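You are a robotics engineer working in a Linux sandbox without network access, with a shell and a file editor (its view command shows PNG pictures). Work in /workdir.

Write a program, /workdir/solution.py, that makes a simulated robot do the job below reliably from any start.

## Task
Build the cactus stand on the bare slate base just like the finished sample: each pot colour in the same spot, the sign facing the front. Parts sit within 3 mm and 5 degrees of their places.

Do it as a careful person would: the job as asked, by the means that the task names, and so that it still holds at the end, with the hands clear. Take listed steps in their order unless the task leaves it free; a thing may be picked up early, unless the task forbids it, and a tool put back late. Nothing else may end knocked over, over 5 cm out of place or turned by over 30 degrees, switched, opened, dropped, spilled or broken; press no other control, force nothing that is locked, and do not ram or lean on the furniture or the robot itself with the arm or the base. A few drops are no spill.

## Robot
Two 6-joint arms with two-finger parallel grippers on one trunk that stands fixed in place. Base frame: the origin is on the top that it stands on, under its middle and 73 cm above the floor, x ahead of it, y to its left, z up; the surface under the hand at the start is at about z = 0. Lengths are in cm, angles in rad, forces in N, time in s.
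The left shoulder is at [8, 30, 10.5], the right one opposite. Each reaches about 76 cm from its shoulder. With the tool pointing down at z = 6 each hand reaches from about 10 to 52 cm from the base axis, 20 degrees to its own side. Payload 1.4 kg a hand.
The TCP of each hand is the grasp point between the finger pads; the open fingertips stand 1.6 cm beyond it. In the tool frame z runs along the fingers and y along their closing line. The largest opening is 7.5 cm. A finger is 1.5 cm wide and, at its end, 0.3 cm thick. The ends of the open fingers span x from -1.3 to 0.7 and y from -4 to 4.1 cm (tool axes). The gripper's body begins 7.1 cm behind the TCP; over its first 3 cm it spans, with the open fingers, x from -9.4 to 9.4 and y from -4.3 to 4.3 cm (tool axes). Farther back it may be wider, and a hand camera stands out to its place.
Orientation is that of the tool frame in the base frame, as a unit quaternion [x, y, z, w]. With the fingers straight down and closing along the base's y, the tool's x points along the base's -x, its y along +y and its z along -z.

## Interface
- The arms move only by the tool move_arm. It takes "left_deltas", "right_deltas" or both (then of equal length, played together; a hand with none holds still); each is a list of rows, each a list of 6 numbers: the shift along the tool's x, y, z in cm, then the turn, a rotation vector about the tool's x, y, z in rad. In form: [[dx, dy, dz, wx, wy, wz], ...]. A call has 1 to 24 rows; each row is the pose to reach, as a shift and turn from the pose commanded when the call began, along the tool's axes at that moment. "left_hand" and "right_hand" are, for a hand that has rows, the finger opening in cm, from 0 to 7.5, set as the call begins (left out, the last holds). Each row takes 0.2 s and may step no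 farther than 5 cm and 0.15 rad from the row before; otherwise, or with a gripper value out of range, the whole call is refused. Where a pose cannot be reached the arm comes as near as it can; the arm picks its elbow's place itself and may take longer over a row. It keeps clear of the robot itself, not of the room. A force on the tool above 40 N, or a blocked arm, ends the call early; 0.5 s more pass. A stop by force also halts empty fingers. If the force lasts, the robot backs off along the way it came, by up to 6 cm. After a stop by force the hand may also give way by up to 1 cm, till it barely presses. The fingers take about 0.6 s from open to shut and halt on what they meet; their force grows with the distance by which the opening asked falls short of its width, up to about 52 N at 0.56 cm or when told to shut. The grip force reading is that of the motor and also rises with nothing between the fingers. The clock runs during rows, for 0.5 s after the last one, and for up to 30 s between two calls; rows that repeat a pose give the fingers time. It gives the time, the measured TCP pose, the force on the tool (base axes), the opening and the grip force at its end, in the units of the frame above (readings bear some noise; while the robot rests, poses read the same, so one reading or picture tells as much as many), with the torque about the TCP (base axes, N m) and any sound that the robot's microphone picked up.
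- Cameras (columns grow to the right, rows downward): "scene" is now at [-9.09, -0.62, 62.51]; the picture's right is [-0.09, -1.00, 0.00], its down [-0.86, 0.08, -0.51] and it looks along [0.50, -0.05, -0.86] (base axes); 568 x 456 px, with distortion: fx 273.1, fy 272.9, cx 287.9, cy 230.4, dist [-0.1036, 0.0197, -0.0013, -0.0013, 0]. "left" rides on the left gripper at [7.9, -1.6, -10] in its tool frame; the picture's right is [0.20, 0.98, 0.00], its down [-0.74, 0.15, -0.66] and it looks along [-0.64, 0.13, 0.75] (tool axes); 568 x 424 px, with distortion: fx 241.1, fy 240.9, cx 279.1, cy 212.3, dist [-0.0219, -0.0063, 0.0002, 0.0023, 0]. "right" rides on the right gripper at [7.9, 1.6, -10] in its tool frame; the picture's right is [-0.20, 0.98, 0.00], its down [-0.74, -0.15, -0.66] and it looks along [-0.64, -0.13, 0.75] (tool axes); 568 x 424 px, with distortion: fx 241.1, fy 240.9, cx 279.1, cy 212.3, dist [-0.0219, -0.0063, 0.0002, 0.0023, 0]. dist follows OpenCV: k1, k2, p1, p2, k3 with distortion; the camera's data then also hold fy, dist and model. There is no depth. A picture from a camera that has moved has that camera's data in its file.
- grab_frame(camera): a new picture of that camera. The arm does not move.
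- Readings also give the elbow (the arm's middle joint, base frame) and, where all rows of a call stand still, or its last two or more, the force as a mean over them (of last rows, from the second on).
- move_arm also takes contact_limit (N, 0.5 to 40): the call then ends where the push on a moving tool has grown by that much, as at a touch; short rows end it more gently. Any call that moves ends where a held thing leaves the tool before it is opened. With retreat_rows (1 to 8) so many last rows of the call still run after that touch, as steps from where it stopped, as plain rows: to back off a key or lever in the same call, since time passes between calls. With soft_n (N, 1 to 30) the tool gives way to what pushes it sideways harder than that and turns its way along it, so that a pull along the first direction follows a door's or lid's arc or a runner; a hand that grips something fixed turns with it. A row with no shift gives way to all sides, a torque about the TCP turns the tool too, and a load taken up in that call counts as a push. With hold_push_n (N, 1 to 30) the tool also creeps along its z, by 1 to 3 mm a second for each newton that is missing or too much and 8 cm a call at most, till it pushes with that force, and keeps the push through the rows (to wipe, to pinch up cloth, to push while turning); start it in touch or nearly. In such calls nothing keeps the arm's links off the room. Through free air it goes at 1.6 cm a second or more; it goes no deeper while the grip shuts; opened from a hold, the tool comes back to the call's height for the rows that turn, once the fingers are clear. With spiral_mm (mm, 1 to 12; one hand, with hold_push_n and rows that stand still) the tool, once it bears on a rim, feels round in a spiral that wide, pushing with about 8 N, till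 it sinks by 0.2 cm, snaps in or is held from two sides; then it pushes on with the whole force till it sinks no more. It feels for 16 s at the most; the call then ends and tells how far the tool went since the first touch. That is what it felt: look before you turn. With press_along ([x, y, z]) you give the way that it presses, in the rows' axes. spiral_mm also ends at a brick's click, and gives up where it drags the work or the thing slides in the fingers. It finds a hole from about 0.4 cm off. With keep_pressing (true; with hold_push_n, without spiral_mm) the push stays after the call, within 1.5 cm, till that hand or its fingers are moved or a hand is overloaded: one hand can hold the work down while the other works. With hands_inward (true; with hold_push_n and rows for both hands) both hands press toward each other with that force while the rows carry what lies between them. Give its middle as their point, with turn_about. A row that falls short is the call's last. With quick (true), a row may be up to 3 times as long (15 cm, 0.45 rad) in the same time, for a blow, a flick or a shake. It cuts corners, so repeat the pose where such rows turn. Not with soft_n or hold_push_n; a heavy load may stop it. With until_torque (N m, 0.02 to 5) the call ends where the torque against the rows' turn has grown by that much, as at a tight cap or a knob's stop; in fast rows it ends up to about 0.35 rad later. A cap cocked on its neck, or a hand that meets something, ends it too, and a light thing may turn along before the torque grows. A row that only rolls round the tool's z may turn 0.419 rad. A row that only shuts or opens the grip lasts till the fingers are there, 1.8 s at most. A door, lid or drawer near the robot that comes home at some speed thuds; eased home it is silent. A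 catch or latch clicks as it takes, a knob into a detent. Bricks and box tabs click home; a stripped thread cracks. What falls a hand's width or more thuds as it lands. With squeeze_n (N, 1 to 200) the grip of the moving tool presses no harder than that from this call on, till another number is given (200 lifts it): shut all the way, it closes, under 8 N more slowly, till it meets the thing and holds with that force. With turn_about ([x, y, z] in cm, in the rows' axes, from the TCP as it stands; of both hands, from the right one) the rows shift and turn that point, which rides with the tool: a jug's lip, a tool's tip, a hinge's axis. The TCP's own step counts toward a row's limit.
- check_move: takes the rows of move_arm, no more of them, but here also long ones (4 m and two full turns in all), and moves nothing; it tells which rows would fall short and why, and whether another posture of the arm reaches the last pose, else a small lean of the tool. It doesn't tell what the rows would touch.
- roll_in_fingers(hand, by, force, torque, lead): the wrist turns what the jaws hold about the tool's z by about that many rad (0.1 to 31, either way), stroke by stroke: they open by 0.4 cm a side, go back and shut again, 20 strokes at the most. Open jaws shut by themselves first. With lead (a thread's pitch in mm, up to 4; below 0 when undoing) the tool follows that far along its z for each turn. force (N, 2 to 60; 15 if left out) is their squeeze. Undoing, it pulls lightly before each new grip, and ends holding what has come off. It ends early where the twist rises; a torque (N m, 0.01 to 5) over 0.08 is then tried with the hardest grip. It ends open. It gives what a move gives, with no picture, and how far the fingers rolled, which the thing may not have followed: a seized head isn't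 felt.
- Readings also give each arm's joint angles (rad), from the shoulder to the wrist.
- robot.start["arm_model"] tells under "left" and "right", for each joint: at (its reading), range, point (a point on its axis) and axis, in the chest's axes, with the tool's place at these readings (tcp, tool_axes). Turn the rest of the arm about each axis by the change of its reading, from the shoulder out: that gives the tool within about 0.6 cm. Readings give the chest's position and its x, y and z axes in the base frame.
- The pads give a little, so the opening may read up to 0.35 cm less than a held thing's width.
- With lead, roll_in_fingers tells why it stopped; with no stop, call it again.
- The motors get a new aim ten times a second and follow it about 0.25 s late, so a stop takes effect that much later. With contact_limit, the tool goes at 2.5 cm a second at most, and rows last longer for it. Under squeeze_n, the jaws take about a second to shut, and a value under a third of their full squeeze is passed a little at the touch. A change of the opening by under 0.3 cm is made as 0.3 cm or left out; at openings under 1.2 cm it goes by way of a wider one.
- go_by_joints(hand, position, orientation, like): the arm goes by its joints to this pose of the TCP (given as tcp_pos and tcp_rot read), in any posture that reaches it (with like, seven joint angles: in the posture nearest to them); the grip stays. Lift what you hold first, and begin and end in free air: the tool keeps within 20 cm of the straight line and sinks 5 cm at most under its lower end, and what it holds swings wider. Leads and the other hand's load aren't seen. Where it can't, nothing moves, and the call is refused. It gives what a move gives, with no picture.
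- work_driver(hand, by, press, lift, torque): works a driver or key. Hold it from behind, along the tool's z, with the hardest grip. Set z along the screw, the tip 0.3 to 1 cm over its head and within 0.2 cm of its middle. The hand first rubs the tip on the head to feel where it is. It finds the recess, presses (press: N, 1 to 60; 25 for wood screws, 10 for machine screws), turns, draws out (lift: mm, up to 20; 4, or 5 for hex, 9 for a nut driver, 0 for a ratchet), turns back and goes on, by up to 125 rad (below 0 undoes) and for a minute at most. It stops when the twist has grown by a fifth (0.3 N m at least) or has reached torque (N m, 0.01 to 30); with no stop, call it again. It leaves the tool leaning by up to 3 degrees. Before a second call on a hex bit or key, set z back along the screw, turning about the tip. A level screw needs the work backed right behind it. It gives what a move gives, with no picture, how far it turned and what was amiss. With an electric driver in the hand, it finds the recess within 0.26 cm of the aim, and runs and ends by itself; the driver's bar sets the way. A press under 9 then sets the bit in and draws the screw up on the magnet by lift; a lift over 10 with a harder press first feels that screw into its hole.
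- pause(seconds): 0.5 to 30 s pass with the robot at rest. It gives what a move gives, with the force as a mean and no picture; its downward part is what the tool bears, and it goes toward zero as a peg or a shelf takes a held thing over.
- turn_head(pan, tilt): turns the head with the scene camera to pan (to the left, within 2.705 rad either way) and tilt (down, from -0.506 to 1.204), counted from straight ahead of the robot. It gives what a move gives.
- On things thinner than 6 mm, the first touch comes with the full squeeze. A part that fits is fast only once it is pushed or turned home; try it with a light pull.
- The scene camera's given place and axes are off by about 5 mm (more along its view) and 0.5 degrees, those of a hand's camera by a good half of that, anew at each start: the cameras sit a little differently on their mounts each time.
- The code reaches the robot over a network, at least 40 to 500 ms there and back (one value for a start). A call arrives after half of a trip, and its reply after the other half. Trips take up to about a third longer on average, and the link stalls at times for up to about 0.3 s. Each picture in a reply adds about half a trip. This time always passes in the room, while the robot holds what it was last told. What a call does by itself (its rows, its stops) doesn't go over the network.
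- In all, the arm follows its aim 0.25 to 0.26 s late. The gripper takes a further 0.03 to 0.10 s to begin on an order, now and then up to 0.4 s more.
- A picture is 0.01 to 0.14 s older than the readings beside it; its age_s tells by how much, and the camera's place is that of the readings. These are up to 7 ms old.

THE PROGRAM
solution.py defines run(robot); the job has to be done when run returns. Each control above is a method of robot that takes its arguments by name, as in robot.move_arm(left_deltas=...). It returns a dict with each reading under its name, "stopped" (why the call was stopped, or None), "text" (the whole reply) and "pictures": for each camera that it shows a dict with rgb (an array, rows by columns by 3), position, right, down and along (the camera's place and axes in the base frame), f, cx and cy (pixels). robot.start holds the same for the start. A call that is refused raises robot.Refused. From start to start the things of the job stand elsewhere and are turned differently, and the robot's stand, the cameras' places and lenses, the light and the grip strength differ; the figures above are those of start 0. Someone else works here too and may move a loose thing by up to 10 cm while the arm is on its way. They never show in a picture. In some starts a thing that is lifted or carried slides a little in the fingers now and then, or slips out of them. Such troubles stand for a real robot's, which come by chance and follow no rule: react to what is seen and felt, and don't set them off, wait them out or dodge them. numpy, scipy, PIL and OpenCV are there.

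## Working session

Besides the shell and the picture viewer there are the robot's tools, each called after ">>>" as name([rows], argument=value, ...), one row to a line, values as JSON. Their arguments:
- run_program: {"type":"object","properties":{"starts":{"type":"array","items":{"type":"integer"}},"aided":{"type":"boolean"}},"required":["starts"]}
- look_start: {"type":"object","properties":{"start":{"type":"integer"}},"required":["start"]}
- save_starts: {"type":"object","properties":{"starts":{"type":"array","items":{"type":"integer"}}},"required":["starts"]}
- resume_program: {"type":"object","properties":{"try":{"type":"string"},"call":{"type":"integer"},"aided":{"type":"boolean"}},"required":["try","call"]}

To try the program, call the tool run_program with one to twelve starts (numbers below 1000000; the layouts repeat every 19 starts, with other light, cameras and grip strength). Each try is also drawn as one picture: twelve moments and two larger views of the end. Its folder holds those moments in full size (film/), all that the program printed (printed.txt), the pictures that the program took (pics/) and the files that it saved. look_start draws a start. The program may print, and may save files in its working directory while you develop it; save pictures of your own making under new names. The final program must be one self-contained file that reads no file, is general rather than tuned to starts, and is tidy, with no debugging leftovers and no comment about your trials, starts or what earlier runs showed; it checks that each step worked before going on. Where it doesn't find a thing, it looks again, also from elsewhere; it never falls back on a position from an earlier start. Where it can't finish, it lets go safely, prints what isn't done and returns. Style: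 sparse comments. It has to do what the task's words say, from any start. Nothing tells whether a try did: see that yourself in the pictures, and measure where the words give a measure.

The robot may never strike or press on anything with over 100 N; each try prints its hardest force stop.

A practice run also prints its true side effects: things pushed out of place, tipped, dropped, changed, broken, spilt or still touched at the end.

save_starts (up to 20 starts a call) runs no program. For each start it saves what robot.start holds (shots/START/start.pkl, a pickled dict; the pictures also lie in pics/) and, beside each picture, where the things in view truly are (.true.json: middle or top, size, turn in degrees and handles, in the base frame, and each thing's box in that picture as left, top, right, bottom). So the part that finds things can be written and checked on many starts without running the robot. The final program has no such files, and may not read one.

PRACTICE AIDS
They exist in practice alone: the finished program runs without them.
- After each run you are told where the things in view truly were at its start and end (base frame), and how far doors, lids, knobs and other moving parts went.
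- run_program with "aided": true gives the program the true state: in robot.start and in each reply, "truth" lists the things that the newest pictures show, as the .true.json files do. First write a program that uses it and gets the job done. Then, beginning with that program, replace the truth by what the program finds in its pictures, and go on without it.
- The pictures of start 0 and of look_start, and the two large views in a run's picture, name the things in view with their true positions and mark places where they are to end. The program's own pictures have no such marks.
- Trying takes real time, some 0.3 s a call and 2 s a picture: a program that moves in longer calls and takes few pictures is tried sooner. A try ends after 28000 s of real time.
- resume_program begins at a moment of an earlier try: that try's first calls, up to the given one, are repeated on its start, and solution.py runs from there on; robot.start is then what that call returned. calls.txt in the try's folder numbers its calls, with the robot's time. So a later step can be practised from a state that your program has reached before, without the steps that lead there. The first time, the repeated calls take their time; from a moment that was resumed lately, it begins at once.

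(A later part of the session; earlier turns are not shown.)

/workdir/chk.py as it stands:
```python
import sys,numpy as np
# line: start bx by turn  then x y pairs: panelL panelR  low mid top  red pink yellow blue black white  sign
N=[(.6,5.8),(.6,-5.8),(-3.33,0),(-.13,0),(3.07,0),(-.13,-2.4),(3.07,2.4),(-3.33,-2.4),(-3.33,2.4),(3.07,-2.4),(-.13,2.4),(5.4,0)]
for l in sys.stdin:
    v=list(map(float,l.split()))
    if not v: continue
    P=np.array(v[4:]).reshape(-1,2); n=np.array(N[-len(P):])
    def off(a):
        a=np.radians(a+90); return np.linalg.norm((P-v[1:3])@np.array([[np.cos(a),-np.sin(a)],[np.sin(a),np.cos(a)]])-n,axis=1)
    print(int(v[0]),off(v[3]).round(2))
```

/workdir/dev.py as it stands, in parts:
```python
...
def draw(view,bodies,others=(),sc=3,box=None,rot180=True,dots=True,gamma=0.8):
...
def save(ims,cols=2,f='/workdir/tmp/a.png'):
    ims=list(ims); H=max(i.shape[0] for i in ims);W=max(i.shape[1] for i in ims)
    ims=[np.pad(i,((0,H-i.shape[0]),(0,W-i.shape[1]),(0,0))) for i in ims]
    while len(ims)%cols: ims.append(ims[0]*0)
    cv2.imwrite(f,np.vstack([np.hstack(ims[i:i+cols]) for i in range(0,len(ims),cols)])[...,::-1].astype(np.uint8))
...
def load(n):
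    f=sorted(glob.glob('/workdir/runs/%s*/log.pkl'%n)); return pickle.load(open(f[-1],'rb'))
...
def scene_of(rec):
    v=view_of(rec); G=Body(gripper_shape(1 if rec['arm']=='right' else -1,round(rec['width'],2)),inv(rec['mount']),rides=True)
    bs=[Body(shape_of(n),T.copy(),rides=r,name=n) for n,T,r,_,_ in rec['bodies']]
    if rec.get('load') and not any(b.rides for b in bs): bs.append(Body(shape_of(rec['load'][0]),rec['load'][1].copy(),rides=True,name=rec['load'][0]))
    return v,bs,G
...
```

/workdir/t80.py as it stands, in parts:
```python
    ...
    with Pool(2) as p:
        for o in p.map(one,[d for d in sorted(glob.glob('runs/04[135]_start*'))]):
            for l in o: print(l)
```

>>> run_program(starts=[229,230,231,232,233,234,235,236,237,238,239,240])

```text
start 229: the program ran to its end; ended at 811 s after 701 calls; force stops 0; side effects: none; picture: runs/046_start229/film.png
truly, at the start (base frame, cm): bare slate base middle [27.7, -10.4, 0.8], turned -101.0 degrees; stepped side panel middle [44.8, 9.5, 7.2], turned -90.0 degrees; stepped side panel middle [44.8, 4.5, 7.2], turned -90.0 degrees; plant shelf board middle [12.4, 6.2, 0.4], turned 10.0 degrees; plant shelf board middle [24.4, 11.6, 0.4], turned -76.0 degrees; plant shelf board middle [31.7, 10.4, 0.4], turned -97.0 degrees; red-potted cactus middle [20.8, -22.6, 1.5], turned 57.0 degrees; pink-potted cactus middle [16.3, -24.0, 2.3], turned -92.0 degrees; yellow-potted cactus middle [32.7, -24.0, 1.7], turned -102.0 degrees; blue-potted cactus middle [20.7, -31.4, 1.5], turned -52.0 degrees; black-potted cactus middle [41.2, -21.0, 2.3], turned -38.0 degrees; white-potted cactus middle [40.2, -31.6, 2.0], turned 68.0 degrees; little shop sign middle [41.5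, -7.5, 1.7], turned -90.0 degrees; white eaves frame middle [42.3, 25.5, 0.4], turned -90.0 degrees; gold finial middle [41.6, 35.5, 1.3], turned 90.0 degrees; glazed roof middle [27.3, 26.0, 3.2], turned -90.0 degrees
truly, at the end (base frame, cm): bare slate base middle [27.7, -10.4, 0.8], turned -101.0 degrees; stepped side panel middle [29.4, -4.8, 7.5], turned -101.0 degrees; stepped side panel middle [27.3, -16.2, 7.5], turned -101.0 degrees; plant shelf board middle [30.7, -10.9, 8.8], turned -100.0 degrees; plant shelf board middle [27.6, -10.3, 6.4], turned -100.0 degrees; plant shelf board middle [24.4, -9.8, 4.0], turned -100.0 degrees; red-potted cactus middle [27.1, -12.7, 7.8], turned 63.0 degrees; pink-potted cactus middle [31.1, -8.6, 11.0], turned -32.0 degrees; yellow-potted cactus middle [24.0, -12.2, 5.6], turned -125.0 degrees; blue-potted cactus middle [24.8, -7.4, 5.4], turned -115.0 degrees; black-potted cactus middle [30.3, -13.3, 11.0], turned -61.0 degrees; white-potted cactus middle [27.9, -8.0, 8.3], turned 64.0 degrees; little shop sign middle [33.0, -11.4, 13.6], turned -100.0 degrees; green cactus kit middle [24.3, -43.0, 0.9], turned -88.0 degrees; orange crate kit middle [32.3, -43.0, 0.9], turned -88.0 degrees; brown mailer left lid wing middle [28.3, -60.5, 0.2], turned to 0.0 degrees (shut 90.0, open 0.0)
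truly, parts that move: brown mailer left lid wing turns from 90 (shut) to 0 (open) degrees: 0 at the start, 0 to 0 on the way, 0 at the end; brown mailer left inner wall turns from 90 (shut) to 0 (open) degrees: 0 at the start, 0 to 0 on the way, 0 at the end
The stand is built.
wall 2164 cpu 191 {'go_by_joints': (2, 1), 'check_move': (166, 237), 'move_arm': (335, 1169), 'turn_head': (3, 3), 'grab_frame': (195, 474)}

start 230: the program ran to its end; ended at 996 s after 759 calls; force stops 0; side effects: none; picture: runs/046_start230/film.png
truly, at the start (base frame, cm): bare slate base middle [31.4, -9.5, 0.8], turned -96.0 degrees; stepped side panel middle [44.8, 9.5, 7.2], turned -90.0 degrees; stepped side panel middle [44.8, 4.5, 7.2], turned -90.0 degrees; plant shelf board middle [13.7, -12.2, 0.4], turned 118.0 degrees; plant shelf board middle [19.2, 8.7, 0.4], turned 24.0 degrees; plant shelf board middle [35.2, 8.5, 0.4], turned 81.0 degrees; red-potted cactus middle [23.0, -21.3, 1.5], turned 26.0 degrees; pink-potted cactus middle [15.7, -27.6, 2.3], turned -71.0 degrees; yellow-potted cactus middle [26.9, -25.3, 1.7], turned -81.0 degrees; blue-potted cactus middle [27.0, -30.3, 1.5], turned -64.0 degrees; black-potted cactus middle [39.5, -23.8, 2.3], turned 99.0 degrees; white-potted cactus middle [45.7, -24.3, 2.0], turned 165.0 degrees; little shop sign middle [41.5, -7.5, 1.7], turned -90.0 degrees; white eaves frame middle [42.3, 25.5, 0.4], turned -90.0 degrees; gold finial middle [41.6, 35.5, 1.3], turned 90.0 degrees; glazed roof middle [27.3, 26.0, 3.2], turned -90.0 degrees
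truly, at the end (base frame, cm): bare slate base middle [31.4, -9.5, 0.8], turned -96.0 degrees; stepped side panel middle [32.7, -3.8, 7.5], turned -96.0 degrees; stepped side panel middle [31.4, -15.3, 7.5], turned -96.0 degrees; plant shelf board middle [34.4, -9.8, 8.8], turned 83.0 degrees; plant shelf board middle [31.3, -9.5, 6.4], turned 83.0 degrees; plant shelf board middle [28.1, -9.1, 4.0], turned 84.0 degrees; red-potted cactus middle [31.0, -11.9, 7.8], turned 25.0 degrees; pink-potted cactus middle [34.7, -7.4, 11.0], turned -85.0 degrees; yellow-potted cactus middle [27.8, -11.5, 5.6], turned -80.0 degrees; blue-potted cactus middle [28.4, -6.8, 5.4], turned -109.0 degrees; black-potted cactus middle [34.1, -12.2, 11.0], turned 84.0 degrees; white-potted cactus middle [31.5, -7.1, 8.3], turned 151.0 degrees; little shop sign middle [36.8, -10.1, 13.6], turned -97.0 degrees; green cactus kit middle [24.3, -43.0, 0.9], turned -88.0 degrees; brick plinth middle [29.5, 42.0, 1.0], turned -90.0 degrees; orange crate kit middle [32.3, -43.0, 0.9], turned -88.0 degrees
truly, parts that move: brown mailer left lid wing turns from 90 (shut) to 0 (open) degrees: 0 at the start, 0 to 0 on the way, 0 at the end
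The stand is built.
wall 2406 cpu 230 {'go_by_joints': (2, 2), 'check_move': (172, 312), 'move_arm': (379, 1240), 'turn_head': (3, 3), 'grab_frame': (203, 499)}

start 231: the program ran to its end; ended at 957 s after 738 calls; force stops 0; side effects: none; picture: runs/046_start231/film.png
truly, at the start (base frame, cm): bare slate base middle [29.0, -9.6, 0.8], turned -100.0 degrees; stepped side panel middle [44.8, 9.5, 7.2], turned -90.0 degrees; stepped side panel middle [44.8, 4.5, 7.2], turned -90.0 degrees; plant shelf board middle [8.9, 9.6, 0.4], turned -85.0 degrees; plant shelf board middle [14.0, -14.9, 0.4], turned 121.0 degrees; plant shelf board middle [29.5, 4.9, 0.4], turned 25.0 degrees; red-potted cactus middle [24.4, -22.3, 1.5], turned -85.0 degrees; pink-potted cactus middle [15.7, -25.9, 2.3], turned -175.0 degrees; yellow-potted cactus middle [32.5, -21.3, 1.7], turned -99.0 degrees; blue-potted cactus middle [25.7, -32.1, 1.5], turned -42.0 degrees; black-potted cactus middle [37.5, -23.9, 2.3], turned -40.0 degrees; white-potted cactus middle [23.4, -27.8, 2.0], turned -159.0 degrees; little shop sign middle [41.5, -7.5, 1.7], turned -90.0 degrees; white eaves frame middle [42.3, 25.5, 0.4], turned -90.0 degrees; gold finial middle [41.6, 35.5, 1.3], turned 90.0 degrees; glazed roof middle [27.3, 26.0, 3.2], turned -90.0 degrees
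truly, at the end (base frame, cm): bare slate base middle [29.1, -9.6, 0.8], turned -100.0 degrees; stepped side panel middle [30.7, -4.0, 7.5], turned -100.0 degrees; stepped side panel middle [28.6, -15.4, 7.5], turned -100.0 degrees; plant shelf board middle [32.1, -10.1, 8.8], turned -100.0 degrees; plant shelf board middle [25.8, -9.0, 4.0], turned 80.0 degrees; plant shelf board middle [28.9, -9.6, 6.4], turned 80.0 degrees; red-potted cactus middle [28.6, -11.9, 7.8], turned -88.0 degrees; pink-potted cactus middle [32.4, -7.7, 11.0], turned 178.0 degrees; yellow-potted cactus middle [25.3, -11.4, 5.6], turned -178.0 degrees; blue-potted cactus middle [26.2, -6.7, 5.4], turned -18.0 degrees; black-potted cactus middle [31.6, -12.5, 11.0], turned -63.0 degrees; white-potted cactus middle [29.4, -7.2, 8.3], turned -147.0 degrees; little shop sign middle [34.4, -10.5, 13.6], turned -100.0 degrees; brick plinth middle [29.5, 42.0, 1.0], turned -90.0 degrees; green cactus kit middle [24.3, -43.0, 0.9], turned -88.0 degrees; orange crate kit middle [32.3, -43.0, 0.9], turned -88.0 degrees
truly, parts that move: brown mailer left lid wing turns from 90 (shut) to 0 (open) degrees: 0 at the start, 0 to 0 on the way, 0 at the end
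The stand is built.
wall 2501 cpu 262 {'go_by_joints': (2, 2), 'check_move': (168, 290), 'move_arm': (351, 1315), 'turn_head': (3, 3), 'grab_frame': (214, 529)}

start 232: the program ran to its end; ended at 872 s after 688 calls; force stops 0; side effects: none; picture: runs/046_start232/film.png
truly, at the start (base frame, cm): bare slate base middle [28.7, -5.8, 0.8], turned -101.0 degrees; stepped side panel middle [44.8, 14.5, 7.2], turned -90.0 degrees; stepped side panel middle [44.8, 9.5, 7.2], turned -90.0 degrees; plant shelf board middle [15.7, -2.6, 0.4], turned 83.0 degrees; plant shelf board middle [28.4, 16.8, 0.4], turned -101.0 degrees; plant shelf board middle [35.5, 12.1, 0.4], turned -94.0 degrees; red-potted cactus middle [33.7, -19.3, 1.5], turned -86.0 degrees; pink-potted cactus middle [18.4, -21.1, 2.3], turned 81.0 degrees; yellow-potted cactus middle [17.8, -15.5, 1.7], turned -66.0 degrees; blue-potted cactus middle [27.4, -26.9, 1.5], turned -85.0 degrees; black-potted cactus middle [39.4, -13.9, 2.3], turned -38.0 degrees; white-potted cactus middle [46.8, -15.1, 2.0], turned -51.0 degrees; little shop sign middle [41.5, -2.5, 1.7], turned -90.0 degrees; white eaves frame middle [42.3, 30.5, 0.4], turned -90.0 degrees; finished sample stand middle [47.4, -30.9, 7.5], turned -95.0 degrees; gold finial middle [41.6, 40.5, 1.3], turned 90.0 degrees
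truly, at the end (base frame, cm): bare slate base middle [28.7, -5.8, 0.8], turned -101.0 degrees; stepped side panel middle [30.4, -0.2, 7.5], turned -101.0 degrees; stepped side panel middle [28.2, -11.6, 7.5], turned -101.0 degrees; plant shelf board middle [31.7, -6.3, 8.8], turned 79.0 degrees; plant shelf board middle [25.5, -5.2, 4.0], turned -101.0 degrees; plant shelf board middle [28.6, -5.8, 6.4], turned -101.0 degrees; red-potted cactus middle [28.1, -8.1, 7.8], turned -117.0 degrees; pink-potted cactus middle [32.2, -4.0, 11.0], turned 77.0 degrees; yellow-potted cactus middle [25.0, -7.6, 5.6], turned -96.0 degrees; blue-potted cactus middle [25.9, -2.8, 5.4], turned -81.0 degrees; black-potted cactus middle [31.2, -8.7, 11.0], turned -104.0 degrees; white-potted cactus middle [29.1, -3.3, 8.3], turned -83.0 degrees; little shop sign middle [34.0, -6.8, 13.6], turned -101.0 degrees; brick plinth middle [29.5, 47.0, 1.0], turned -90.0 degrees; brown mailer left lid wing middle [28.3, -55.5, 0.2], turned to 0.0 degrees (shut 90.0, open 0.0); brown mailer left back ear middle [19.5, -54.5, 0.2], turned to 0.0 degrees (shut 90.0, open 0.0)
truly, parts that move: brown mailer left lid wing turns from 90 (shut) to 0 (open) degrees: 0 at the start, 0 to 0 on the way, 0 at the end; brown mailer left back ear turns from 90 (shut) to 0 (open) degrees: 0 at the start, 0 to 0 on the way, 0 at the end; brown mailer left inner wall turns from 90 (shut) to 0 (open) degrees: 0 at the start, 0 to 0 on the way, 0 at the end
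The stand is built.
wall 2186 cpu 181 {'go_by_joints': (2, 3), 'check_move': (161, 262), 'move_arm': (328, 1143), 'turn_head': (3, 3), 'grab_frame': (194, 492)}

start 233: the program ran to its end; ended at 967 s after 763 calls; force stops 0; side effects: none; picture: runs/046_start233/film.png
truly, at the start (base frame, cm): bare slate base middle [29.6, -11.2, 0.8], turned -90.0 degrees; stepped side panel middle [44.8, 9.5, 7.2], turned -90.0 degrees; stepped side panel middle [44.8, 4.5, 7.2], turned -90.0 degrees; plant shelf board middle [9.1, -7.2, 0.4], turned -81.0 degrees; plant shelf board middle [24.2, 5.8, 0.4], turned -73.0 degrees; plant shelf board middle [33.9, 5.7, 0.4], turned -104.0 degrees; red-potted cactus middle [18.2, -17.7, 1.5], turned -25.0 degrees; pink-potted cactus middle [13.0, -20.6, 2.3], turned -91.0 degrees; yellow-potted cactus middle [30.5, -22.2, 1.7], turned -7.0 degrees; blue-potted cactus middle [22.7, -30.4, 1.5], turned -25.0 degrees; black-potted cactus middle [36.2, -22.0, 2.3], turned -61.0 degrees; white-potted cactus middle [35.3, -28.1, 2.0], turned -46.0 degrees; little shop sign middle [41.5, -7.5, 1.7], turned -90.0 degrees; white eaves frame middle [42.3, 25.5, 0.4], turned -90.0 degrees; gold finial middle [41.6, 35.5, 1.3], turned 90.0 degrees; finished sample stand middle [48.0, -27.3, 7.5], turned -106.0 degrees
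truly, at the end (base frame, cm): bare slate base middle [29.6, -11.2, 0.8], turned -90.0 degrees; stepped side panel middle [30.2, -5.4, 7.5], turned -90.0 degrees; stepped side panel middle [30.2, -17.0, 7.5], turned -90.0 degrees; plant shelf board middle [26.2, -11.2, 4.0], turned -90.0 degrees; plant shelf board middle [32.6, -11.2, 8.8], turned -90.0 degrees; plant shelf board middle [29.4, -11.2, 6.4], turned 90.0 degrees; red-potted cactus middle [29.4, -13.6, 7.8], turned -42.0 degrees; pink-potted cactus middle [32.6, -8.8, 11.0], turned -120.0 degrees; yellow-potted cactus middle [26.2, -13.7, 5.6], turned -67.0 degrees; blue-potted cactus middle [26.2, -8.9, 5.4], turned 13.0 degrees; black-potted cactus middle [32.6, -13.6, 11.0], turned -147.0 degrees; white-potted cactus middle [29.4, -8.8, 8.3], turned -50.0 degrees; little shop sign middle [35.0, -11.2, 13.6], turned -90.0 degrees; green cactus kit middle [24.3, -43.0, 0.9], turned -88.0 degrees; orange crate kit middle [32.3, -43.0, 0.9], turned -88.0 degrees; brick plinth middle [29.5, 42.0, 1.0], turned -90.0 degrees
truly, parts that move: brown mailer left lid wing turns from 90 (shut) to 0 (open) degrees: 0 at the start, 0 to 0 on the way, 0 at the end; brown mailer left inner wall turns from 90 (shut) to 0 (open) degrees: 0 at the start, 0 to 0 on the way, 0 at the end
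middle board: the board 3 isn't where it was
The stand is built.
wall 2357 cpu 193 {'go_by_joints': (2, 2), 'check_move': (177, 275), 'move_arm': (381, 1288), 'turn_head': (4, 4), 'grab_frame': (199, 486)}

start 234: the program ran to its end; ended at 1034 s after 745 calls; force stops 0; side effects: none; picture: runs/046_start234/film.png
truly, at the start (base frame, cm): bare slate base middle [31.0, -8.4, 0.8], turned -99.0 degrees; stepped side panel middle [44.8, 9.5, 7.2], turned -90.0 degrees; stepped side panel middle [44.8, 4.5, 7.2], turned -90.0 degrees; plant shelf board middle [10.2, 7.8, 0.4], turned -8.0 degrees; plant shelf board middle [13.6, -8.8, 0.4], turned 74.0 degrees; plant shelf board middle [44.0, 14.5, 0.4], turned -175.0 degrees; red-potted cactus middle [24.6, -23.5, 1.5], turned -107.0 degrees; pink-potted cactus middle [20.6, -14.9, 2.3], turned -171.0 degrees; yellow-potted cactus middle [29.7, -25.5, 1.7], turned -73.0 degrees; blue-potted cactus middle [17.0, -20.4, 1.5], turned -39.0 degrees; black-potted cactus middle [34.9, -23.7, 2.3], turned -44.0 degrees; white-potted cactus middle [28.3, -33.4, 2.0], turned -27.0 degrees; little shop sign middle [41.5, -7.5, 1.7], turned -90.0 degrees; white eaves frame middle [42.3, 25.5, 0.4], turned -90.0 degrees; finished sample stand middle [45.7, -34.4, 7.5], turned -102.0 degrees; gold finial middle [41.6, 35.5, 1.3], turned 90.0 degrees
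truly, at the end (base frame, cm): bare slate base middle [31.0, -8.4, 0.8], turned -99.0 degrees; stepped side panel middle [32.6, -2.8, 7.5], turned -99.0 degrees; stepped side panel middle [30.7, -14.2, 7.5], turned -99.0 degrees; plant shelf board middle [30.9, -8.3, 6.4], turned 81.0 degrees; plant shelf board middle [34.0, -8.9, 8.8], turned 81.0 degrees; plant shelf board middle [27.7, -7.8, 4.0], turned 81.0 degrees; red-potted cactus middle [30.4, -10.7, 7.8], turned -115.0 degrees; pink-potted cactus middle [34.5, -6.5, 11.0], turned 154.0 degrees; yellow-potted cactus middle [27.3, -10.2, 5.6], turned -91.0 degrees; blue-potted cactus middle [28.1, -5.4, 5.4], turned 19.0 degrees; black-potted cactus middle [33.7, -11.3, 11.0], turned -66.0 degrees; white-potted cactus middle [31.2, -6.0, 8.3], turned -20.0 degrees; little shop sign middle [36.4, -9.2, 13.6], turned -99.0 degrees; green cactus kit middle [24.3, -43.0, 0.9], turned -88.0 degrees; brick plinth middle [29.5, 42.0, 1.0], turned -90.0 degrees; orange crate kit middle [32.3, -43.0, 0.9], turned -88.0 degrees
truly, parts that move: brown mailer left lid wing turns from 90 (shut) to 0 (open) degrees: 0 at the start, 0 to 0 on the way, 0 at the end
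The stand is built.
wall 2525 cpu 199 {'go_by_joints': (2, 2), 'check_move': (172, 316), 'move_arm': (362, 1356), 'turn_head': (3, 3), 'grab_frame': (206, 552)}

start 235: the program ran to its end; ended at 968 s after 707 calls; force stops 0; side effects: none; picture: runs/046_start235/film.png
truly, at the start (base frame, cm): bare slate base middle [30.6, -9.1, 0.8], turned -85.0 degrees; stepped side panel middle [44.8, 9.5, 7.2], turned -90.0 degrees; stepped side panel middle [44.8, 4.5, 7.2], turned -90.0 degrees; plant shelf board middle [13.9, 6.2, 0.4], turned 106.0 degrees; plant shelf board middle [23.7, 12.3, 0.4], turned -72.0 degrees; plant shelf board middle [44.6, 14.5, 0.4], turned 11.0 degrees; red-potted cactus middle [13.9, -16.7, 1.5], turned -63.0 degrees; pink-potted cactus middle [17.9, -23.9, 2.3], turned -74.0 degrees; yellow-potted cactus middle [26.2, -26.3, 1.7], turned -76.0 degrees; blue-potted cactus middle [26.0, -32.1, 1.5], turned -62.0 degrees; black-potted cactus middle [40.1, -22.4, 2.3], turned -63.0 degrees; white-potted cactus middle [33.8, -22.2, 2.0], turned -79.0 degrees; little shop sign middle [41.5, -7.5, 1.7], turned -90.0 degrees; white eaves frame middle [42.3, 25.5, 0.4], turned -90.0 degrees; gold finial middle [41.6, 35.5, 1.3], turned 90.0 degrees; finished sample stand middle [48.6, -35.6, 7.5], turned -126.0 degrees
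truly, at the end (base frame, cm): bare slate base middle [30.6, -9.0, 0.8], turned -85.0 degrees; stepped side panel middle [30.7, -3.2, 7.5], turned -84.0 degrees; stepped side panel middle [31.8, -14.8, 7.5], turned -85.0 degrees; plant shelf board middle [30.5, -9.0, 6.4], turned 96.0 degrees; plant shelf board middle [27.3, -9.4, 4.0], turned -84.0 degrees; plant shelf board middle [33.7, -8.7, 8.8], turned -84.0 degrees; red-potted cactus middle [30.7, -11.5, 7.8], turned -68.0 degrees; pink-potted cactus middle [33.4, -6.4, 11.0], turned -177.0 degrees; yellow-potted cactus middle [27.5, -11.8, 5.6], turned -61.0 degrees; blue-potted cactus middle [27.0, -7.0, 5.4], turned -31.0 degrees; black-potted cactus middle [33.9, -11.2, 11.0], turned -70.0 degrees; white-potted cactus middle [30.2, -6.6, 8.3], turned -91.0 degrees; little shop sign middle [36.0, -8.5, 13.6], turned -85.0 degrees; brick plinth middle [29.5, 42.0, 1.0], turned -90.0 degrees; green cactus kit middle [24.3, -43.0, 0.9], turned -88.0 degrees; brown mailer left lid wing middle [28.3, -60.5, 0.2], turned to 0.0 degrees (shut 90.0, open 0.0)
truly, parts that move: brown mailer left lid wing turns from 90 (shut) to 0 (open) degrees: 0 at the start, 0 to 0 on the way, 0 at the end; brown mailer left back ear turns from 90 (shut) to 0 (open) degrees: 0 at the start, 0 to 0 on the way, 0 at the end; brown mailer left inner wall turns from 90 (shut) to 0 (open) degrees: 0 at the start, 0 to 0 on the way, 0 at the end
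The stand is built.
wall 2333 cpu 216 {'go_by_joints': (2, 2), 'check_move': (167, 315), 'move_arm': (339, 1177), 'turn_head': (3, 3), 'grab_frame': (196, 508)}

start 236: the program ran to its end; ended at 1024 s after 721 calls; force stops 0; side effects: none; picture: runs/046_start236/film.png
truly, at the start (base frame, cm): bare slate base middle [30.1, -5.9, 0.8], turned -93.0 degrees; stepped side panel middle [44.8, 14.5, 7.2], turned -90.0 degrees; stepped side panel middle [44.8, 9.5, 7.2], turned -90.0 degrees; plant shelf board middle [13.3, 14.0, 0.4], turned 178.0 degrees; plant shelf board middle [17.3, -5.7, 0.4], turned -101.0 degrees; plant shelf board middle [29.6, 10.9, 0.4], turned -146.0 degrees; red-potted cactus middle [23.0, -16.8, 1.5], turned -68.0 degrees; pink-potted cactus middle [11.8, -20.2, 2.3], turned -81.0 degrees; yellow-potted cactus middle [28.4, -17.6, 1.7], turned -58.0 degrees; blue-potted cactus middle [22.7, -21.3, 1.5], turned -73.0 degrees; black-potted cactus middle [37.1, -19.2, 2.3], turned -74.0 degrees; white-potted cactus middle [35.5, -25.6, 2.0], turned -55.0 degrees; little shop sign middle [41.5, -2.5, 1.7], turned -90.0 degrees; white eaves frame middle [42.3, 30.5, 0.4], turned -90.0 degrees; gold finial middle [41.6, 40.5, 1.3], turned 90.0 degrees; glazed roof middle [27.3, 31.0, 3.2], turned -90.0 degrees
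truly, at the end (base frame, cm): bare slate base middle [30.1, -5.9, 0.8], turned -93.0 degrees; stepped side panel middle [31.0, -0.1, 7.5], turned -93.0 degrees; stepped side panel middle [30.4, -11.7, 7.5], turned -93.0 degrees; plant shelf board middle [26.7, -5.7, 4.0], turned -93.0 degrees; plant shelf board middle [33.1, -6.0, 8.8], turned -93.0 degrees; plant shelf board middle [29.9, -5.9, 6.4], turned 87.0 degrees; red-potted cactus middle [29.8, -8.2, 7.8], turned -87.0 degrees; pink-potted cactus middle [33.2, -3.6, 11.0], turned -115.0 degrees; yellow-potted cactus middle [26.5, -8.1, 5.6], turned -89.0 degrees; blue-potted cactus middle [26.8, -3.3, 5.4], turned -73.0 degrees; black-potted cactus middle [33.0, -8.5, 11.0], turned -97.0 degrees; white-potted cactus middle [30.0, -3.5, 8.3], turned -67.0 degrees; little shop sign middle [35.5, -6.2, 13.6], turned -93.0 degrees; brick plinth middle [29.5, 47.0, 1.0], turned -90.0 degrees; brown mailer left lid wing middle [28.3, -55.5, 0.2], turned to 0.0 degrees (shut 90.0, open 0.0); brown mailer left back ear middle [19.5, -54.5, 0.2], turned to 0.0 degrees (shut 90.0, open 0.0)
truly, parts that move: brown mailer left lid wing turns from 90 (shut) to 0 (open) degrees: 0 at the start, 0 to 0 on the way, 0 at the end; brown mailer left back ear turns from 90 (shut) to 0 (open) degrees: 0 at the start, 0 to 0 on the way, 0 at the end; brown mailer lid turns from 90 (shut) to 0 (open) degrees: -0 at the start, -0 to -0 on the way, -0 at the end
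The stand is built.
wall 2444 cpu 252 {'go_by_joints': (2, 2), 'check_move': (164, 332), 'move_arm': (358, 1222), 'turn_head': (3, 3), 'grab_frame': (194, 521)}

start 237: the program ran to its end; ended at 930 s after 711 calls; force stops 0; side effects: none; picture: runs/046_start237/film.png
truly, at the start (base frame, cm): bare slate base middle [29.5, -7.9, 0.8], turned -81.0 degrees; stepped side panel middle [44.8, 9.5, 7.2], turned -90.0 degrees; stepped side panel middle [44.8, 4.5, 7.2], turned -90.0 degrees; plant shelf board middle [13.4, 10.2, 0.4], turned -111.0 degrees; plant shelf board middle [24.0, 11.1, 0.4], turned -63.0 degrees; plant shelf board middle [13.9, -14.9, 0.4], turned 146.0 degrees; red-potted cactus middle [20.0, -23.1, 1.5], turned 122.0 degrees; pink-potted cactus middle [19.5, -31.6, 2.3], turned -64.0 degrees; yellow-potted cactus middle [27.0, -19.3, 1.7], turned -56.0 degrees; blue-potted cactus middle [36.9, -27.8, 1.5], turned -81.0 degrees; black-potted cactus middle [35.9, -23.6, 2.3], turned -62.0 degrees; white-potted cactus middle [27.5, -34.5, 2.0], turned -29.0 degrees; little shop sign middle [41.5, -7.5, 1.7], turned -90.0 degrees; white eaves frame middle [42.3, 25.5, 0.4], turned -90.0 degrees; gold finial middle [41.6, 35.5, 1.3], turned 90.0 degrees; finished sample stand middle [49.2, -32.7, 7.5], turned -71.0 degrees
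truly, at the end (base frame, cm): bare slate base middle [29.5, -7.9, 0.8], turned -81.0 degrees; stepped side panel middle [29.2, -2.1, 7.5], turned -81.0 degrees; stepped side panel middle [31.0, -13.5, 7.5], turned -81.0 degrees; plant shelf board middle [32.5, -7.4, 8.8], turned -81.0 degrees; plant shelf board middle [26.2, -8.4, 4.0], turned -81.0 degrees; plant shelf board middle [29.3, -7.9, 6.4], turned 99.0 degrees; red-potted cactus middle [29.6, -10.3, 7.8], turned 138.0 degrees; pink-potted cactus middle [32.1, -5.1, 11.0], turned -137.0 degrees; yellow-potted cactus middle [26.5, -10.8, 5.6], turned -68.0 degrees; blue-potted cactus middle [25.8, -6.1, 5.4], turned -78.0 degrees; black-potted cactus middle [32.8, -9.8, 11.0], turned -59.0 degrees; white-potted cactus middle [29.0, -5.6, 8.3], turned 6.0 degrees; little shop sign middle [34.8, -7.1, 13.6], turned -81.0 degrees; green cactus kit middle [24.3, -43.0, 0.9], turned -88.0 degrees; orange crate kit middle [32.3, -43.0, 0.9], turned -88.0 degrees; brick plinth middle [29.5, 42.0, 1.0], turned -90.0 degrees
truly, parts that move: brown mailer left lid wing turns from 90 (shut) to 0 (open) degrees: 0 at the start, 0 to 0 on the way, 0 at the end; brown mailer left inner wall turns from 90 (shut) to 0 (open) degrees: 0 at the start, 0 to 0 on the way, 0 at the end
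right panel: the panel 12 isn't where it was
The stand is built.
wall 2283 cpu 186 {'go_by_joints': (2, 2), 'check_move': (164, 274), 'move_arm': (351, 1206), 'turn_head': (4, 5), 'grab_frame': (190, 503)}

start 238: the program ran to its end; ended at 780 s after 673 calls; force stops 0; side effects: none; picture: runs/046_start238/film.png
truly, at the start (base frame, cm): bare slate base middle [29.6, -8.3, 0.8], turned -84.0 degrees; stepped side panel middle [44.8, 9.5, 7.2], turned -90.0 degrees; stepped side panel middle [44.8, 4.5, 7.2], turned -90.0 degrees; plant shelf board middle [10.5, -14.9, 0.4], turned 119.0 degrees; plant shelf board middle [13.8, -2.3, 0.4], turned -3.0 degrees; plant shelf board middle [24.1, 8.6, 0.4], turned 79.0 degrees; red-potted cactus middle [24.2, -22.6, 1.5], turned 85.0 degrees; pink-potted cactus middle [18.0, -17.5, 2.3], turned -78.0 degrees; yellow-potted cactus middle [29.2, -19.7, 1.7], turned -74.0 degrees; blue-potted cactus middle [32.5, -31.0, 1.5], turned -100.0 degrees; black-potted cactus middle [35.0, -20.9, 2.3], turned 148.0 degrees; white-potted cactus middle [24.7, -31.4, 2.0], turned -54.0 degrees; little shop sign middle [41.5, -7.5, 1.7], turned -90.0 degrees; white eaves frame middle [42.3, 25.5, 0.4], turned -90.0 degrees; gold finial middle [41.6, 35.5, 1.3], turned 90.0 degrees; finished sample stand middle [50.8, -32.8, 7.5], turned -122.0 degrees
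truly, at the end (base frame, cm): bare slate base middle [29.6, -8.3, 0.8], turned -84.0 degrees; stepped side panel middle [29.7, -2.5, 7.5], turned -84.0 degrees; stepped side panel middle [30.8, -14.0, 7.5], turned -84.0 degrees; plant shelf board middle [26.3, -8.7, 4.0], turned 96.0 degrees; plant shelf board middle [32.7, -8.0, 8.8], turned -84.0 degrees; plant shelf board middle [29.5, -8.3, 6.4], turned 96.0 degrees; red-potted cactus middle [29.8, -10.7, 7.8], turned 101.0 degrees; pink-potted cactus middle [32.5, -5.7, 11.0], turned -88.0 degrees; yellow-potted cactus middle [26.5, -11.1, 5.6], turned -93.0 degrees; blue-potted cactus middle [26.1, -6.3, 5.4], turned -92.0 degrees; black-potted cactus middle [32.9, -10.4, 11.0], turned 138.0 degrees; white-potted cactus middle [29.3, -6.0, 8.3], turned -14.0 degrees; little shop sign middle [35.0, -7.8, 13.6], turned -84.0 degrees; green cactus kit middle [24.3, -43.0, 0.9], turned -88.0 degrees; brick plinth middle [29.5, 42.0, 1.0], turned -90.0 degrees; orange crate kit middle [32.3, -43.0, 0.9], turned -88.0 degrees
truly, parts that move: brown mailer left lid wing turns from 90 (shut) to 0 (open) degrees: 0 at the start, 0 to 0 on the way, 0 at the end; brown mailer left inner wall turns from 90 (shut) to 0 (open) degrees: 0 at the start, 0 to 0 on the way, 0 at the end
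The stand is built.
wall 2078 cpu 175 {'go_by_joints': (2, 2), 'check_move': (155, 244), 'move_arm': (319, 1091), 'turn_head': (3, 3), 'grab_frame': (194, 473)}

start 239: the program ran to its end; ended at 1198 s after 737 calls; force stops 0; side effects: none; picture: runs/046_start239/film.png
truly, at the start (base frame, cm): bare slate base middle [31.5, -10.8, 0.8], turned -84.0 degrees; stepped side panel middle [44.8, 9.5, 7.2], turned -90.0 degrees; stepped side panel middle [44.8, 4.5, 7.2], turned -90.0 degrees; plant shelf board middle [25.7, 6.2, 0.4], turned 61.0 degrees; plant shelf board middle [35.0, 9.6, 0.4], turned 94.0 degrees; plant shelf board middle [12.7, -2.7, 0.4], turned 127.0 degrees; red-potted cactus middle [12.5, -14.1, 1.5], turned 113.0 degrees; pink-potted cactus middle [14.0, -27.1, 2.3], turned -71.0 degrees; yellow-potted cactus middle [17.0, -22.7, 1.7], turned -82.0 degrees; blue-potted cactus middle [41.9, -22.9, 1.5], turned -78.0 degrees; black-potted cactus middle [43.1, -18.7, 2.3], turned -22.0 degrees; white-potted cactus middle [23.2, -30.6, 2.0], turned -6.0 degrees; little shop sign middle [41.5, -7.5, 1.7], turned -90.0 degrees; white eaves frame middle [42.3, 25.5, 0.4], turned -90.0 degrees; gold finial middle [41.6, 35.5, 1.3], turned 90.0 degrees; finished sample stand middle [46.0, -36.2, 7.5], turned -109.0 degrees
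truly, at the end (base frame, cm): bare slate base middle [31.5, -10.8, 0.8], turned -84.0 degrees; stepped side panel middle [31.5, -4.9, 7.5], turned -84.0 degrees; stepped side panel middle [32.6, -16.5, 7.5], turned -84.0 degrees; plant shelf board middle [34.5, -10.5, 8.8], turned 96.0 degrees; plant shelf board middle [31.3, -10.8, 6.4], turned 96.0 degrees; plant shelf board middle [28.1, -11.1, 4.0], turned 96.0 degrees; red-potted cactus middle [31.6, -13.2, 7.8], turned 83.0 degrees; pink-potted cactus middle [34.2, -8.1, 11.0], turned -39.0 degrees; yellow-potted cactus middle [28.3, -13.4, 5.6], turned -7.0 degrees; blue-potted cactus middle [27.8, -8.7, 5.4], turned -82.0 degrees; black-potted cactus middle [34.7, -12.8, 11.0], turned -62.0 degrees; white-potted cactus middle [31.1, -8.4, 8.3], turned 35.0 degrees; little shop sign middle [36.8, -10.2, 13.6], turned -84.0 degrees; brick plinth middle [29.5, 42.0, 1.0], turned -90.0 degrees; green cactus kit middle [24.3, -43.0, 0.9], turned -88.0 degrees; orange crate kit middle [32.3, -43.0, 0.9], turned -88.0 degrees
truly, parts that move: brown mailer left lid wing turns from 90 (shut) to 0 (open) degrees: 0 at the start, 0 to 0 on the way, 0 at the end; brown mailer left inner wall turns from 90 (shut) to 0 (open) degrees: 0 at the start, 0 to 0 on the way, 0 at the end
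The stand is built.
wall 2675 cpu 292 {'go_by_joints': (2, 3), 'check_move': (180, 377), 'move_arm': (353, 1324), 'turn_head': (3, 3), 'grab_frame': (199, 535)}

start 240: the program ran to its end; ended at 1025 s after 695 calls; force stops 0; side effects: none; picture: runs/046_start240/film.png
truly, at the start (base frame, cm): bare slate base middle [30.6, -10.1, 0.8], turned -91.0 degrees; stepped side panel middle [44.8, 9.5, 7.2], turned -90.0 degrees; stepped side panel middle [44.8, 4.5, 7.2], turned -90.0 degrees; plant shelf board middle [13.4, 0.7, 0.4], turned 24.0 degrees; plant shelf board middle [25.9, 11.3, 0.4], turned -75.0 degrees; plant shelf board middle [35.2, 6.8, 0.4], turned -85.0 degrees; red-potted cactus middle [10.8, -12.5, 1.5], turned -93.0 degrees; pink-potted cactus middle [16.9, -19.2, 2.3], turned -62.0 degrees; yellow-potted cactus middle [17.3, -11.0, 1.7], turned -79.0 degrees; blue-potted cactus middle [23.3, -31.5, 1.5], turned -80.0 degrees; black-potted cactus middle [42.0, -18.5, 2.3], turned -29.0 degrees; white-potted cactus middle [47.5, -17.4, 2.0], turned -74.0 degrees; little shop sign middle [41.5, -7.5, 1.7], turned -90.0 degrees; white eaves frame middle [42.3, 25.5, 0.4], turned -90.0 degrees; gold finial middle [41.6, 35.5, 1.3], turned 90.0 degrees; finished sample stand middle [48.3, -30.3, 7.5], turned -77.0 degrees
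truly, at the end (base frame, cm): bare slate base middle [30.7, -10.1, 0.8], turned -91.0 degrees; stepped side panel middle [31.4, -4.3, 7.5], turned -91.0 degrees; stepped side panel middle [31.2, -15.9, 7.5], turned -91.0 degrees; plant shelf board middle [30.5, -10.1, 6.4], turned 89.0 degrees; plant shelf board middle [33.7, -10.1, 8.8], turned -91.0 degrees; plant shelf board middle [27.3, -10.0, 4.0], turned -91.0 degrees; red-potted cactus middle [30.4, -12.5, 7.8], turned -139.0 degrees; pink-potted cactus middle [33.7, -7.7, 11.0], turned -68.0 degrees; yellow-potted cactus middle [27.2, -12.4, 5.6], turned -127.0 degrees; blue-potted cactus middle [27.3, -7.6, 5.4], turned -44.0 degrees; black-potted cactus middle [33.6, -12.4, 11.0], turned -79.0 degrees; white-potted cactus middle [30.5, -7.7, 8.3], turned -103.0 degrees; little shop sign middle [36.1, -10.1, 13.6], turned -91.0 degrees; green cactus kit middle [24.3, -43.0, 0.9], turned -88.0 degrees; orange crate kit middle [32.3, -43.0, 0.9], turned -88.0 degrees; brick plinth middle [29.5, 42.0, 1.0], turned -90.0 degrees
truly, parts that move: brown mailer left lid wing turns from 90 (shut) to 0 (open) degrees: 0 at the start, 0 to 0 on the way, 0 at the end; brown mailer left inner wall turns from 90 (shut) to 0 (open) degrees: 0 at the start, 0 to 0 on the way, 0 at the end
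The stand is built.
wall 2450 cpu 172 {'go_by_joints': (2, 2), 'check_move': (160, 308), 'move_arm': (334, 1309), 'turn_head': (3, 3), 'grab_frame': (196, 563)}
```

```bash
cd /workdir; python chk.py <<'E'
229 27.7 -10.4 -101 27.1 -12.7 31.1 -8.6 24.0 -12.2 24.8 -7.4 30.3 -13.3 27.9 -8.0 33.0 -11.4
230 31.4 -9.5 -96 31.0 -11.9 34.7 -7.4 27.8 -11.5 28.4 -6.8 34.1 -12.2 31.5 -7.1 36.8 -10.1
231 29.1 -9.6 -100 28.6 -11.9 32.4 -7.7 25.3 -11.4 26.2 -6.7 31.6 -12.5 29.4 -7.2 34.4 -10.5
232 28.7 -5.8 -101 28.1 -8.1 32.2 -4.0 25.0 -7.6 25.9 -2.8 31.2 -8.7 29.1 -3.3 34.0 -6.8
233 29.6 -11.2 -90 29.4 -13.6 32.6 -8.8 26.2 -13.7 26.2 -8.9 32.6 -13.6 29.4 -8.8 35.0 -11.2
234 31.0 -8.4 -99 30.4 -10.7 34.5 -6.5 27.3 -10.2 28.1 -5.4 33.7 -11.3 31.2 -6.0 36.4 -9.2
235 30.6 -9.0 -85 30.7 -11.5 33.4 -6.4 27.5 -11.8 27.0 -7.0 33.9 -11.2 30.2 -6.6 36.0 -8.5
236 30.1 -5.9 -93 29.8 -8.2 33.2 -3.6 26.5 -8.1 26.8 -3.3 33.0 -8.5 30.0 -3.5 35.5 -6.2
237 29.5 -7.9 -81 29.6 -10.3 32.1 -5.1 26.5 -10.8 25.8 -6.1 32.8 -9.8 29.0 -5.6 34.8 -7.1
238 29.6 -8.3 -84 29.8 -10.7 32.5 -5.7 26.5 -11.1 26.1 -6.3 32.9 -10.4 29.3 -6.0 35.0 -7.8
239 31.5 -10.8 -84 31.6 -13.2 34.2 -8.1 28.3 -13.4 27.8 -8.7 34.7 -12.8 31.1 -8.4 36.8 -10.2
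240 30.7 -10.1 -91 30.4 -12.5 33.7 -7.7 27.2 -12.4 27.3 -7.6 33.6 -12.4 30.5 -7.7 36.1 -10.1
E
python near.py 046 | cut -c1-220 | head -70
```

```text
229 [0.03 0.08 0.08 0.09 0.06 0.13 0.03]
230 [0.03 0.03 0.05 0.07 0.1  0.02 0.05]
231 [0.06 0.16 0.1  0.06 0.11 0.02 0.04]
232 [0.03 0.04 0.08 0.01 0.07 0.14 0.03]
233 [0.07 0.07 0.12 0.12 0.07 0.07 0.  ]
234 [0.11 0.09 0.06 0.11 0.07 0.05 0.08]
235 [0.1  0.08 0.12 0.12 0.08 0.06 0.04]
236 [0.1  0.11 0.15 0.1  0.06 0.1  0.02]
237 [0.15 0.08 0.09 0.06 0.11 0.05 0.06]
238 [0.08 0.15 0.08 0.07 0.03 0.11 0.07]
239 [0.02 0.1  0.19 0.15 0.12 0.03 0.08]
240 [0.13 0.12 0.14 0.12 0.2  0.11 0.09]
046_start229 cal 16/16 stand min 0.70 (0<.6) sample [0.98] surveys 1
046_start230 cal 16/16 stand min 0.75 (0<.6) sample [0.98] surveys 1
046_start231 cal 16/16 stand min 0.69 (0<.6) sample [0.93] surveys 1 tries {'pot_0_1': 3, 'sign': 4}
046_start232 cal 16/16 stand min 0.65 (0<.6) sample [0.97] surveys 1
046_start233 cal 16/16 stand min 0.74 (0<.6) sample [0.95] surveys 2 lowpart [('board', 0.35), ('pot', 0.5)]
046_start234 cal 16/16 stand min 0.71 (0<.6) sample [0.99] surveys 1 tries {'panel_-1': 3}
046_start235 cal 16/16 stand min 0.75 (0<.6) sample [0.98] surveys 1
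046_start236 cal 16/16 stand min 0.60 (0<.6) sample [0.97] surveys 1
046_start237 cal 16/16 stand min 0.62 (0<.6) sample [0.96] surveys 2 lowpart [('panel', 0.47), ('panel', 0.12)]
046_start238 cal 16/16 stand min 0.74 (0<.6) sample [0.99] surveys 1
046_start239 cal 16/16 stand min 0.75 (0<.6) sample [0.99] surveys 1
046_start240 cal 16/16 stand min 0.68 (0<.6) sample [0.98] surveys 1
```

```bash
cd /workdir && grep -n "isn't where" -B 12 -A 14 runs/046_start237/log.txt | cut -c1-200 | head -60; echo; grep -n "isn't where" -B 6 -A 10 runs/046_start233/log.txt | cut -c1-200 | head -40
```

```text
63-57 tap l e=[0.02,0.,0.73,-0.02,0.3,0.62] f=[-3.,3.6,2.5]
64-58 tap l e=[0.02,0.02,0.01,0.54,0.57,0.56] f=[0.1,-0.6,4.3]
65-59 load l score=0.72 loose=0.1 d=[0.,0.02,0.,0.,0.,-0.07] n=105. w=0.34
66-60 stand l score=1. d=[0.18,0.09,-0.08,0.1,0.02,0.31] sd=[0.03,0.02,0.02] lean=[]
67-61 aside r score=0.85 all=[1.28,1.28] s2=0.79 d=[0.06,-0.,0.02,-0.,-0.51,-0.02] sd=[0.03,0.02,0.03] n=196.
68-62 press l e=[0.08,0.01,0.01,0.61,-0.34,0.29] f=[1.1,-3.3,10.]
69-63 stand l score=0.85 d=[-0.07,-0.18,0.18,-0.4,-0.04,-0.36] sd=[0.05,0.04,0.03] lean=[0.02]
70-64 placed panel 11 l ok=1. score=0.77 d=[-0.,-0.03,-0.01,-0.27,0.14,-0.23] n=289.
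71-65 snapshot 158 panel_-1 
72-66 plan ('panel', -1) panel 12 r cost=0.65 lean=27. turn=0. skew=0.
73-67 part panel 12 r score=0.47 d=[-0.12,-1.2,-0.,-0.27,0.03,-0.92] n=221.
74-68 part panel 12 r score=0.12 d=[-0.04,0.1,0.03,-0.16,-0.07,-0.05] n=195.
75:69 TROUBLE the panel 12 isn't where it was 
76-70 snapshot 166 trouble 
77-71 survey  things=[('rack', 44.2, 8.7, 1), ('holder', 41.0, -5.9, 0), ('sign', 41.0, -5.9, 0), ('base', 29.0, -6.5, 9), ('sample', 49.0, -31.1, 19), ('pot 4', 19.7, -21.7, 0), ('pot 5', 26.3, -17.6
78-72 part panel 12 l score=0.8 d=[0.18,1.1,-0.05,-0.36,-0.14,0.82] n=263.
79-73 plan ('panel', -1) panel 12 l cost=1.46 lean=34. turn=0. skew=0.
80-74 part panel 12 l score=0.86 d=[0.01,0.02,0.21,0.2,0.06,-0.58] n=289.
81-75 part panel 12 l score=0.8 d=[-0.16,-0.04,-0.03,-0.13,0.2,0.04] n=280.
82-76 settle l k=0. e=[0.2,-0.09,0.13,-0.49,-0.5,0.07]
83-77 part panel 12 l score=0.86 d=[-0.,0.02,0.05,0.25,0.05,0.18] n=226.
84-78 settle l k=2. e=[0.02,-0.03,0.19,-0.35,-0.06,0.07]
85-79 grip l w=0.34 e=[0.03,-0.05,0.19,-0.35,-0.06,0.07] f=[0.9,-1.1,-0.4]
86-80 load l score=0.91 loose=0.1 d=[-0.,-0.,0.,-0.08,0.01,-0.09] n=114. w=0.34
87-81 load l score=0.82 loose=0.1 d=[-0.,0.,0.,-0.03,0.01,-0.19] n=124. w=0.34
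88-82 stand l score=0.92 d=[0.19,0.17,0.,0.16,0.04,0.28] sd=[0.03,0.03,0.01] lean=[-0.06]
89-83 snapshot 193 hover 

137-131 stand l score=0.84 d=[0.09,-0.08,0.09,-0.19,-0.17,-0.06] sd=[0.03,0.04,0.02] lean=[-0.2,0.65]
138-132 placed board 1 l ok=1. score=0.87 d=[-0.,-0.,-0.01,-0.,-0.04,-0.07] n=239.
139-133 snapshot 277 board_1 
140-134 plan ('board', 1) board 3 l cost=0.54 lean=20. turn=0. skew=0.
141-135 part board 3 l score=0.96 d=[-0.52,-0.15,-0.12,-0.29,-0.07,-2.] n=252.
142-136 part board 3 l score=0.35 d=[0.61,-0.24,0.09,-0.06,-0.09,0.21] n=227.
143:137 TROUBLE the board 3 isn't where it was 
144-138 snapshot 283 trouble 
145-139 survey  things=[('rack', 44.3, 7.9, 1), ('holder', 41.2, -6.4, 1), ('sign', 41.2, -6.4, 1), ('base', 29.3, -10.3, 1), ('sample', 48.1, -26.4, -15), ('pot 4', 35.0, -27.4, 0), ('pot 5', 30.2, -
146-140 plan ('board', 1) board 13 l cost=0.55 lean=20. turn=0. skew=0.
147-141 part board 13 l score=0.92 d=[0.26,-0.33,-0.15,-0.13,-0.06,-2.] n=252.
148-142 part board 13 l score=0.94 d=[0.07,0.01,0.02,-0.17,-0.19,0.39] n=251.
149-143 settle l k=1. e=[0.01,-0.05,-0.04,-0.05,-0.28,0.12]
150-144 part board 13 l score=0.94 d=[-0.14,-0.02,-0.04,0.18,-0.05,0.11] n=248.
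151-145 settle l k=1. e=[0.07,-0.09,-0.06,0.11,-0.43,0.08]
152-146 grip l w=2.9 e=[0.07,-0.09,-0.06,0.11,-0.43,0.09] f=[-0.3,-0.2,0.4]
153-147 load l score=0.93 loose=5. d=[-0.03,0.18,0.15,-0.06,0.07,0.49] n=195. w=2.9
```

```bash
cd /workdir && sed -e "s#runs/04\[135\]_start\*#runs/046_start*#" t80.py > t82.py && python t82.py; sed -n 1,22p src/k_job.py
```

```text
046_start233 67 panel k1 log 0.70 | 0.71@+0.00 0.56@+0.16 0.72@-0.00 0.56@+0.17 0.74@-0.01
046_start233 68 panel k2 log 0.62 | 0.60@+0.02 0.62@+0.08 0.40@-0.43 0.62@+0.12 0.28@-0.80
046_start233 70 panel k3 log 0.57 | 0.61@+0.07 0.63@+0.10 0.56@-0.09 0.20@+0.47 0.37@-0.43
046_start234 429 sign k2 log 0.71 | 0.79@-0.00 0.79@+0.01 0.51@-1.03 0.34@+0.95 0.52@-1.03
046_start237 67 panel k1 log 0.47 | 0.57@-0.28 0.06@+1.88 0.57@-0.30 0.08@+2.29 0.59@-0.38
046_start237 68 panel k2 log 0.12 | 0.11@+0.02 0.75@+1.22 0.12@-0.11 0.76@+1.29 0.02@-1.16


# ---------------------------------------------------------------- taking and placing

class Kind:
    """How a kind of part is held and put in place."""

    def __init__(self, shape, across, width, opening, tip, leans, rims, entry, reach, take, put, squeeze):
        self.shape, self.across, self.width, self.opening, self.tip = shape, across, width, opening, np.array(tip)
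        self.leans, self.rims, self.entry, self.reach = leans, rims, np.array(entry, float), np.array(reach)
        self.take, self.put, self.squeeze, self.lift = take, put, squeeze, rims[0] + 0.6
        self.room, self.firm = (0.7, 4) if shape is POT else (1.2, 9)
        self.hover = np.array({BOARD: (-1.3, 0, 1.2), POT: (-0.8, 0, 1.5)}.get(shape, (0, 0, 1.5))) + rims[0] * EZ
        self.edge_on = width < 1

    def grasps(self):
        """Cost, the tool's pose in the part's frame, the opening and how the closing fingers turn the part."""
        wide = self.opening
        spots = {BOARD: [(cost + extra, y * EY, opening, skew * DEG)
                         for extra, opening, skew in ((0, wide, 0), (1.8, 3.7, 0), (2, wide, 15), (2, wide, -15))
                         for cost, y in ((0, 0), (1.1, 1.8), (1.1, -1.8), (7, 4.5), (7, -4.5))],
                 SIGN: [(0.6 * abs(y), y * EY, wide, 0) for y in (0, 2, -2, 4, -4)],
```

```bash
cd /workdir && cat > t83.py <<'E'
from dev import *
L=pickle.load(open('runs/046_start237/log.pkl','rb'))
ims=[]
for i in (67,68):
    v,bs,G=scene_of(L[i]); ims.append(draw(v,bs,[G],sc=2))
save(ims,1)
for i,r in enumerate(L[:72]):
    if r['tag'].startswith(('part','plan','survey','rack')): print(i,r['tag'],{k:(np.round(x,2) if not isinstance(x,list) else '') for k,x in r['kw'].items()})
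E
python t83.py
```

```text
0 survey {'things': ''}
26 part panels {'score': np.float64(0.72), 'd': array([-0.1 , -0.08, -0.21,  0.3 , -0.07, -1.43]), 'n': np.int64(535)}
27 part sign {'score': np.float64(0.86), 'd': array([-0.02, -0.14,  0.08,  0.03,  0.01,  1.  ]), 'n': np.int64(194)}
29 plan ('panel', 1) panel 11 {'cost': np.float64(0.24), 'lean': np.float64(20.0), 'turn': np.float64(0.0), 'skew': np.float64(0.0)}
30 part panel 11 {'score': np.float64(0.86), 'd': array([ 0.06, -0.01,  0.03, -0.32,  0.12, -0.57]), 'n': np.int64(299)}
31 part panel 11 {'score': np.float64(0.8), 'd': array([-0.14, -0.05,  0.04,  0.07,  0.07,  0.08]), 'n': np.int64(258)}
33 part panel 11 {'score': np.float64(0.81), 'd': array([ 0.03, -0.02,  0.03,  0.03,  0.07, -0.04]), 'n': np.int64(228)}
66 plan ('panel', -1) panel 12 {'cost': np.float64(0.65), 'lean': np.float64(27.0), 'turn': np.float64(0.0), 'skew': np.float64(0.0)}
67 part panel 12 {'score': np.float64(0.47), 'd': array([-0.12, -1.2 , -0.  , -0.27,  0.03, -0.92]), 'n': np.int64(221)}
68 part panel 12 {'score': np.float64(0.12), 'd': array([-0.04,  0.1 ,  0.03, -0.16, -0.07, -0.05]), 'n': np.int64(195)}
71 survey {'things': ''}
```

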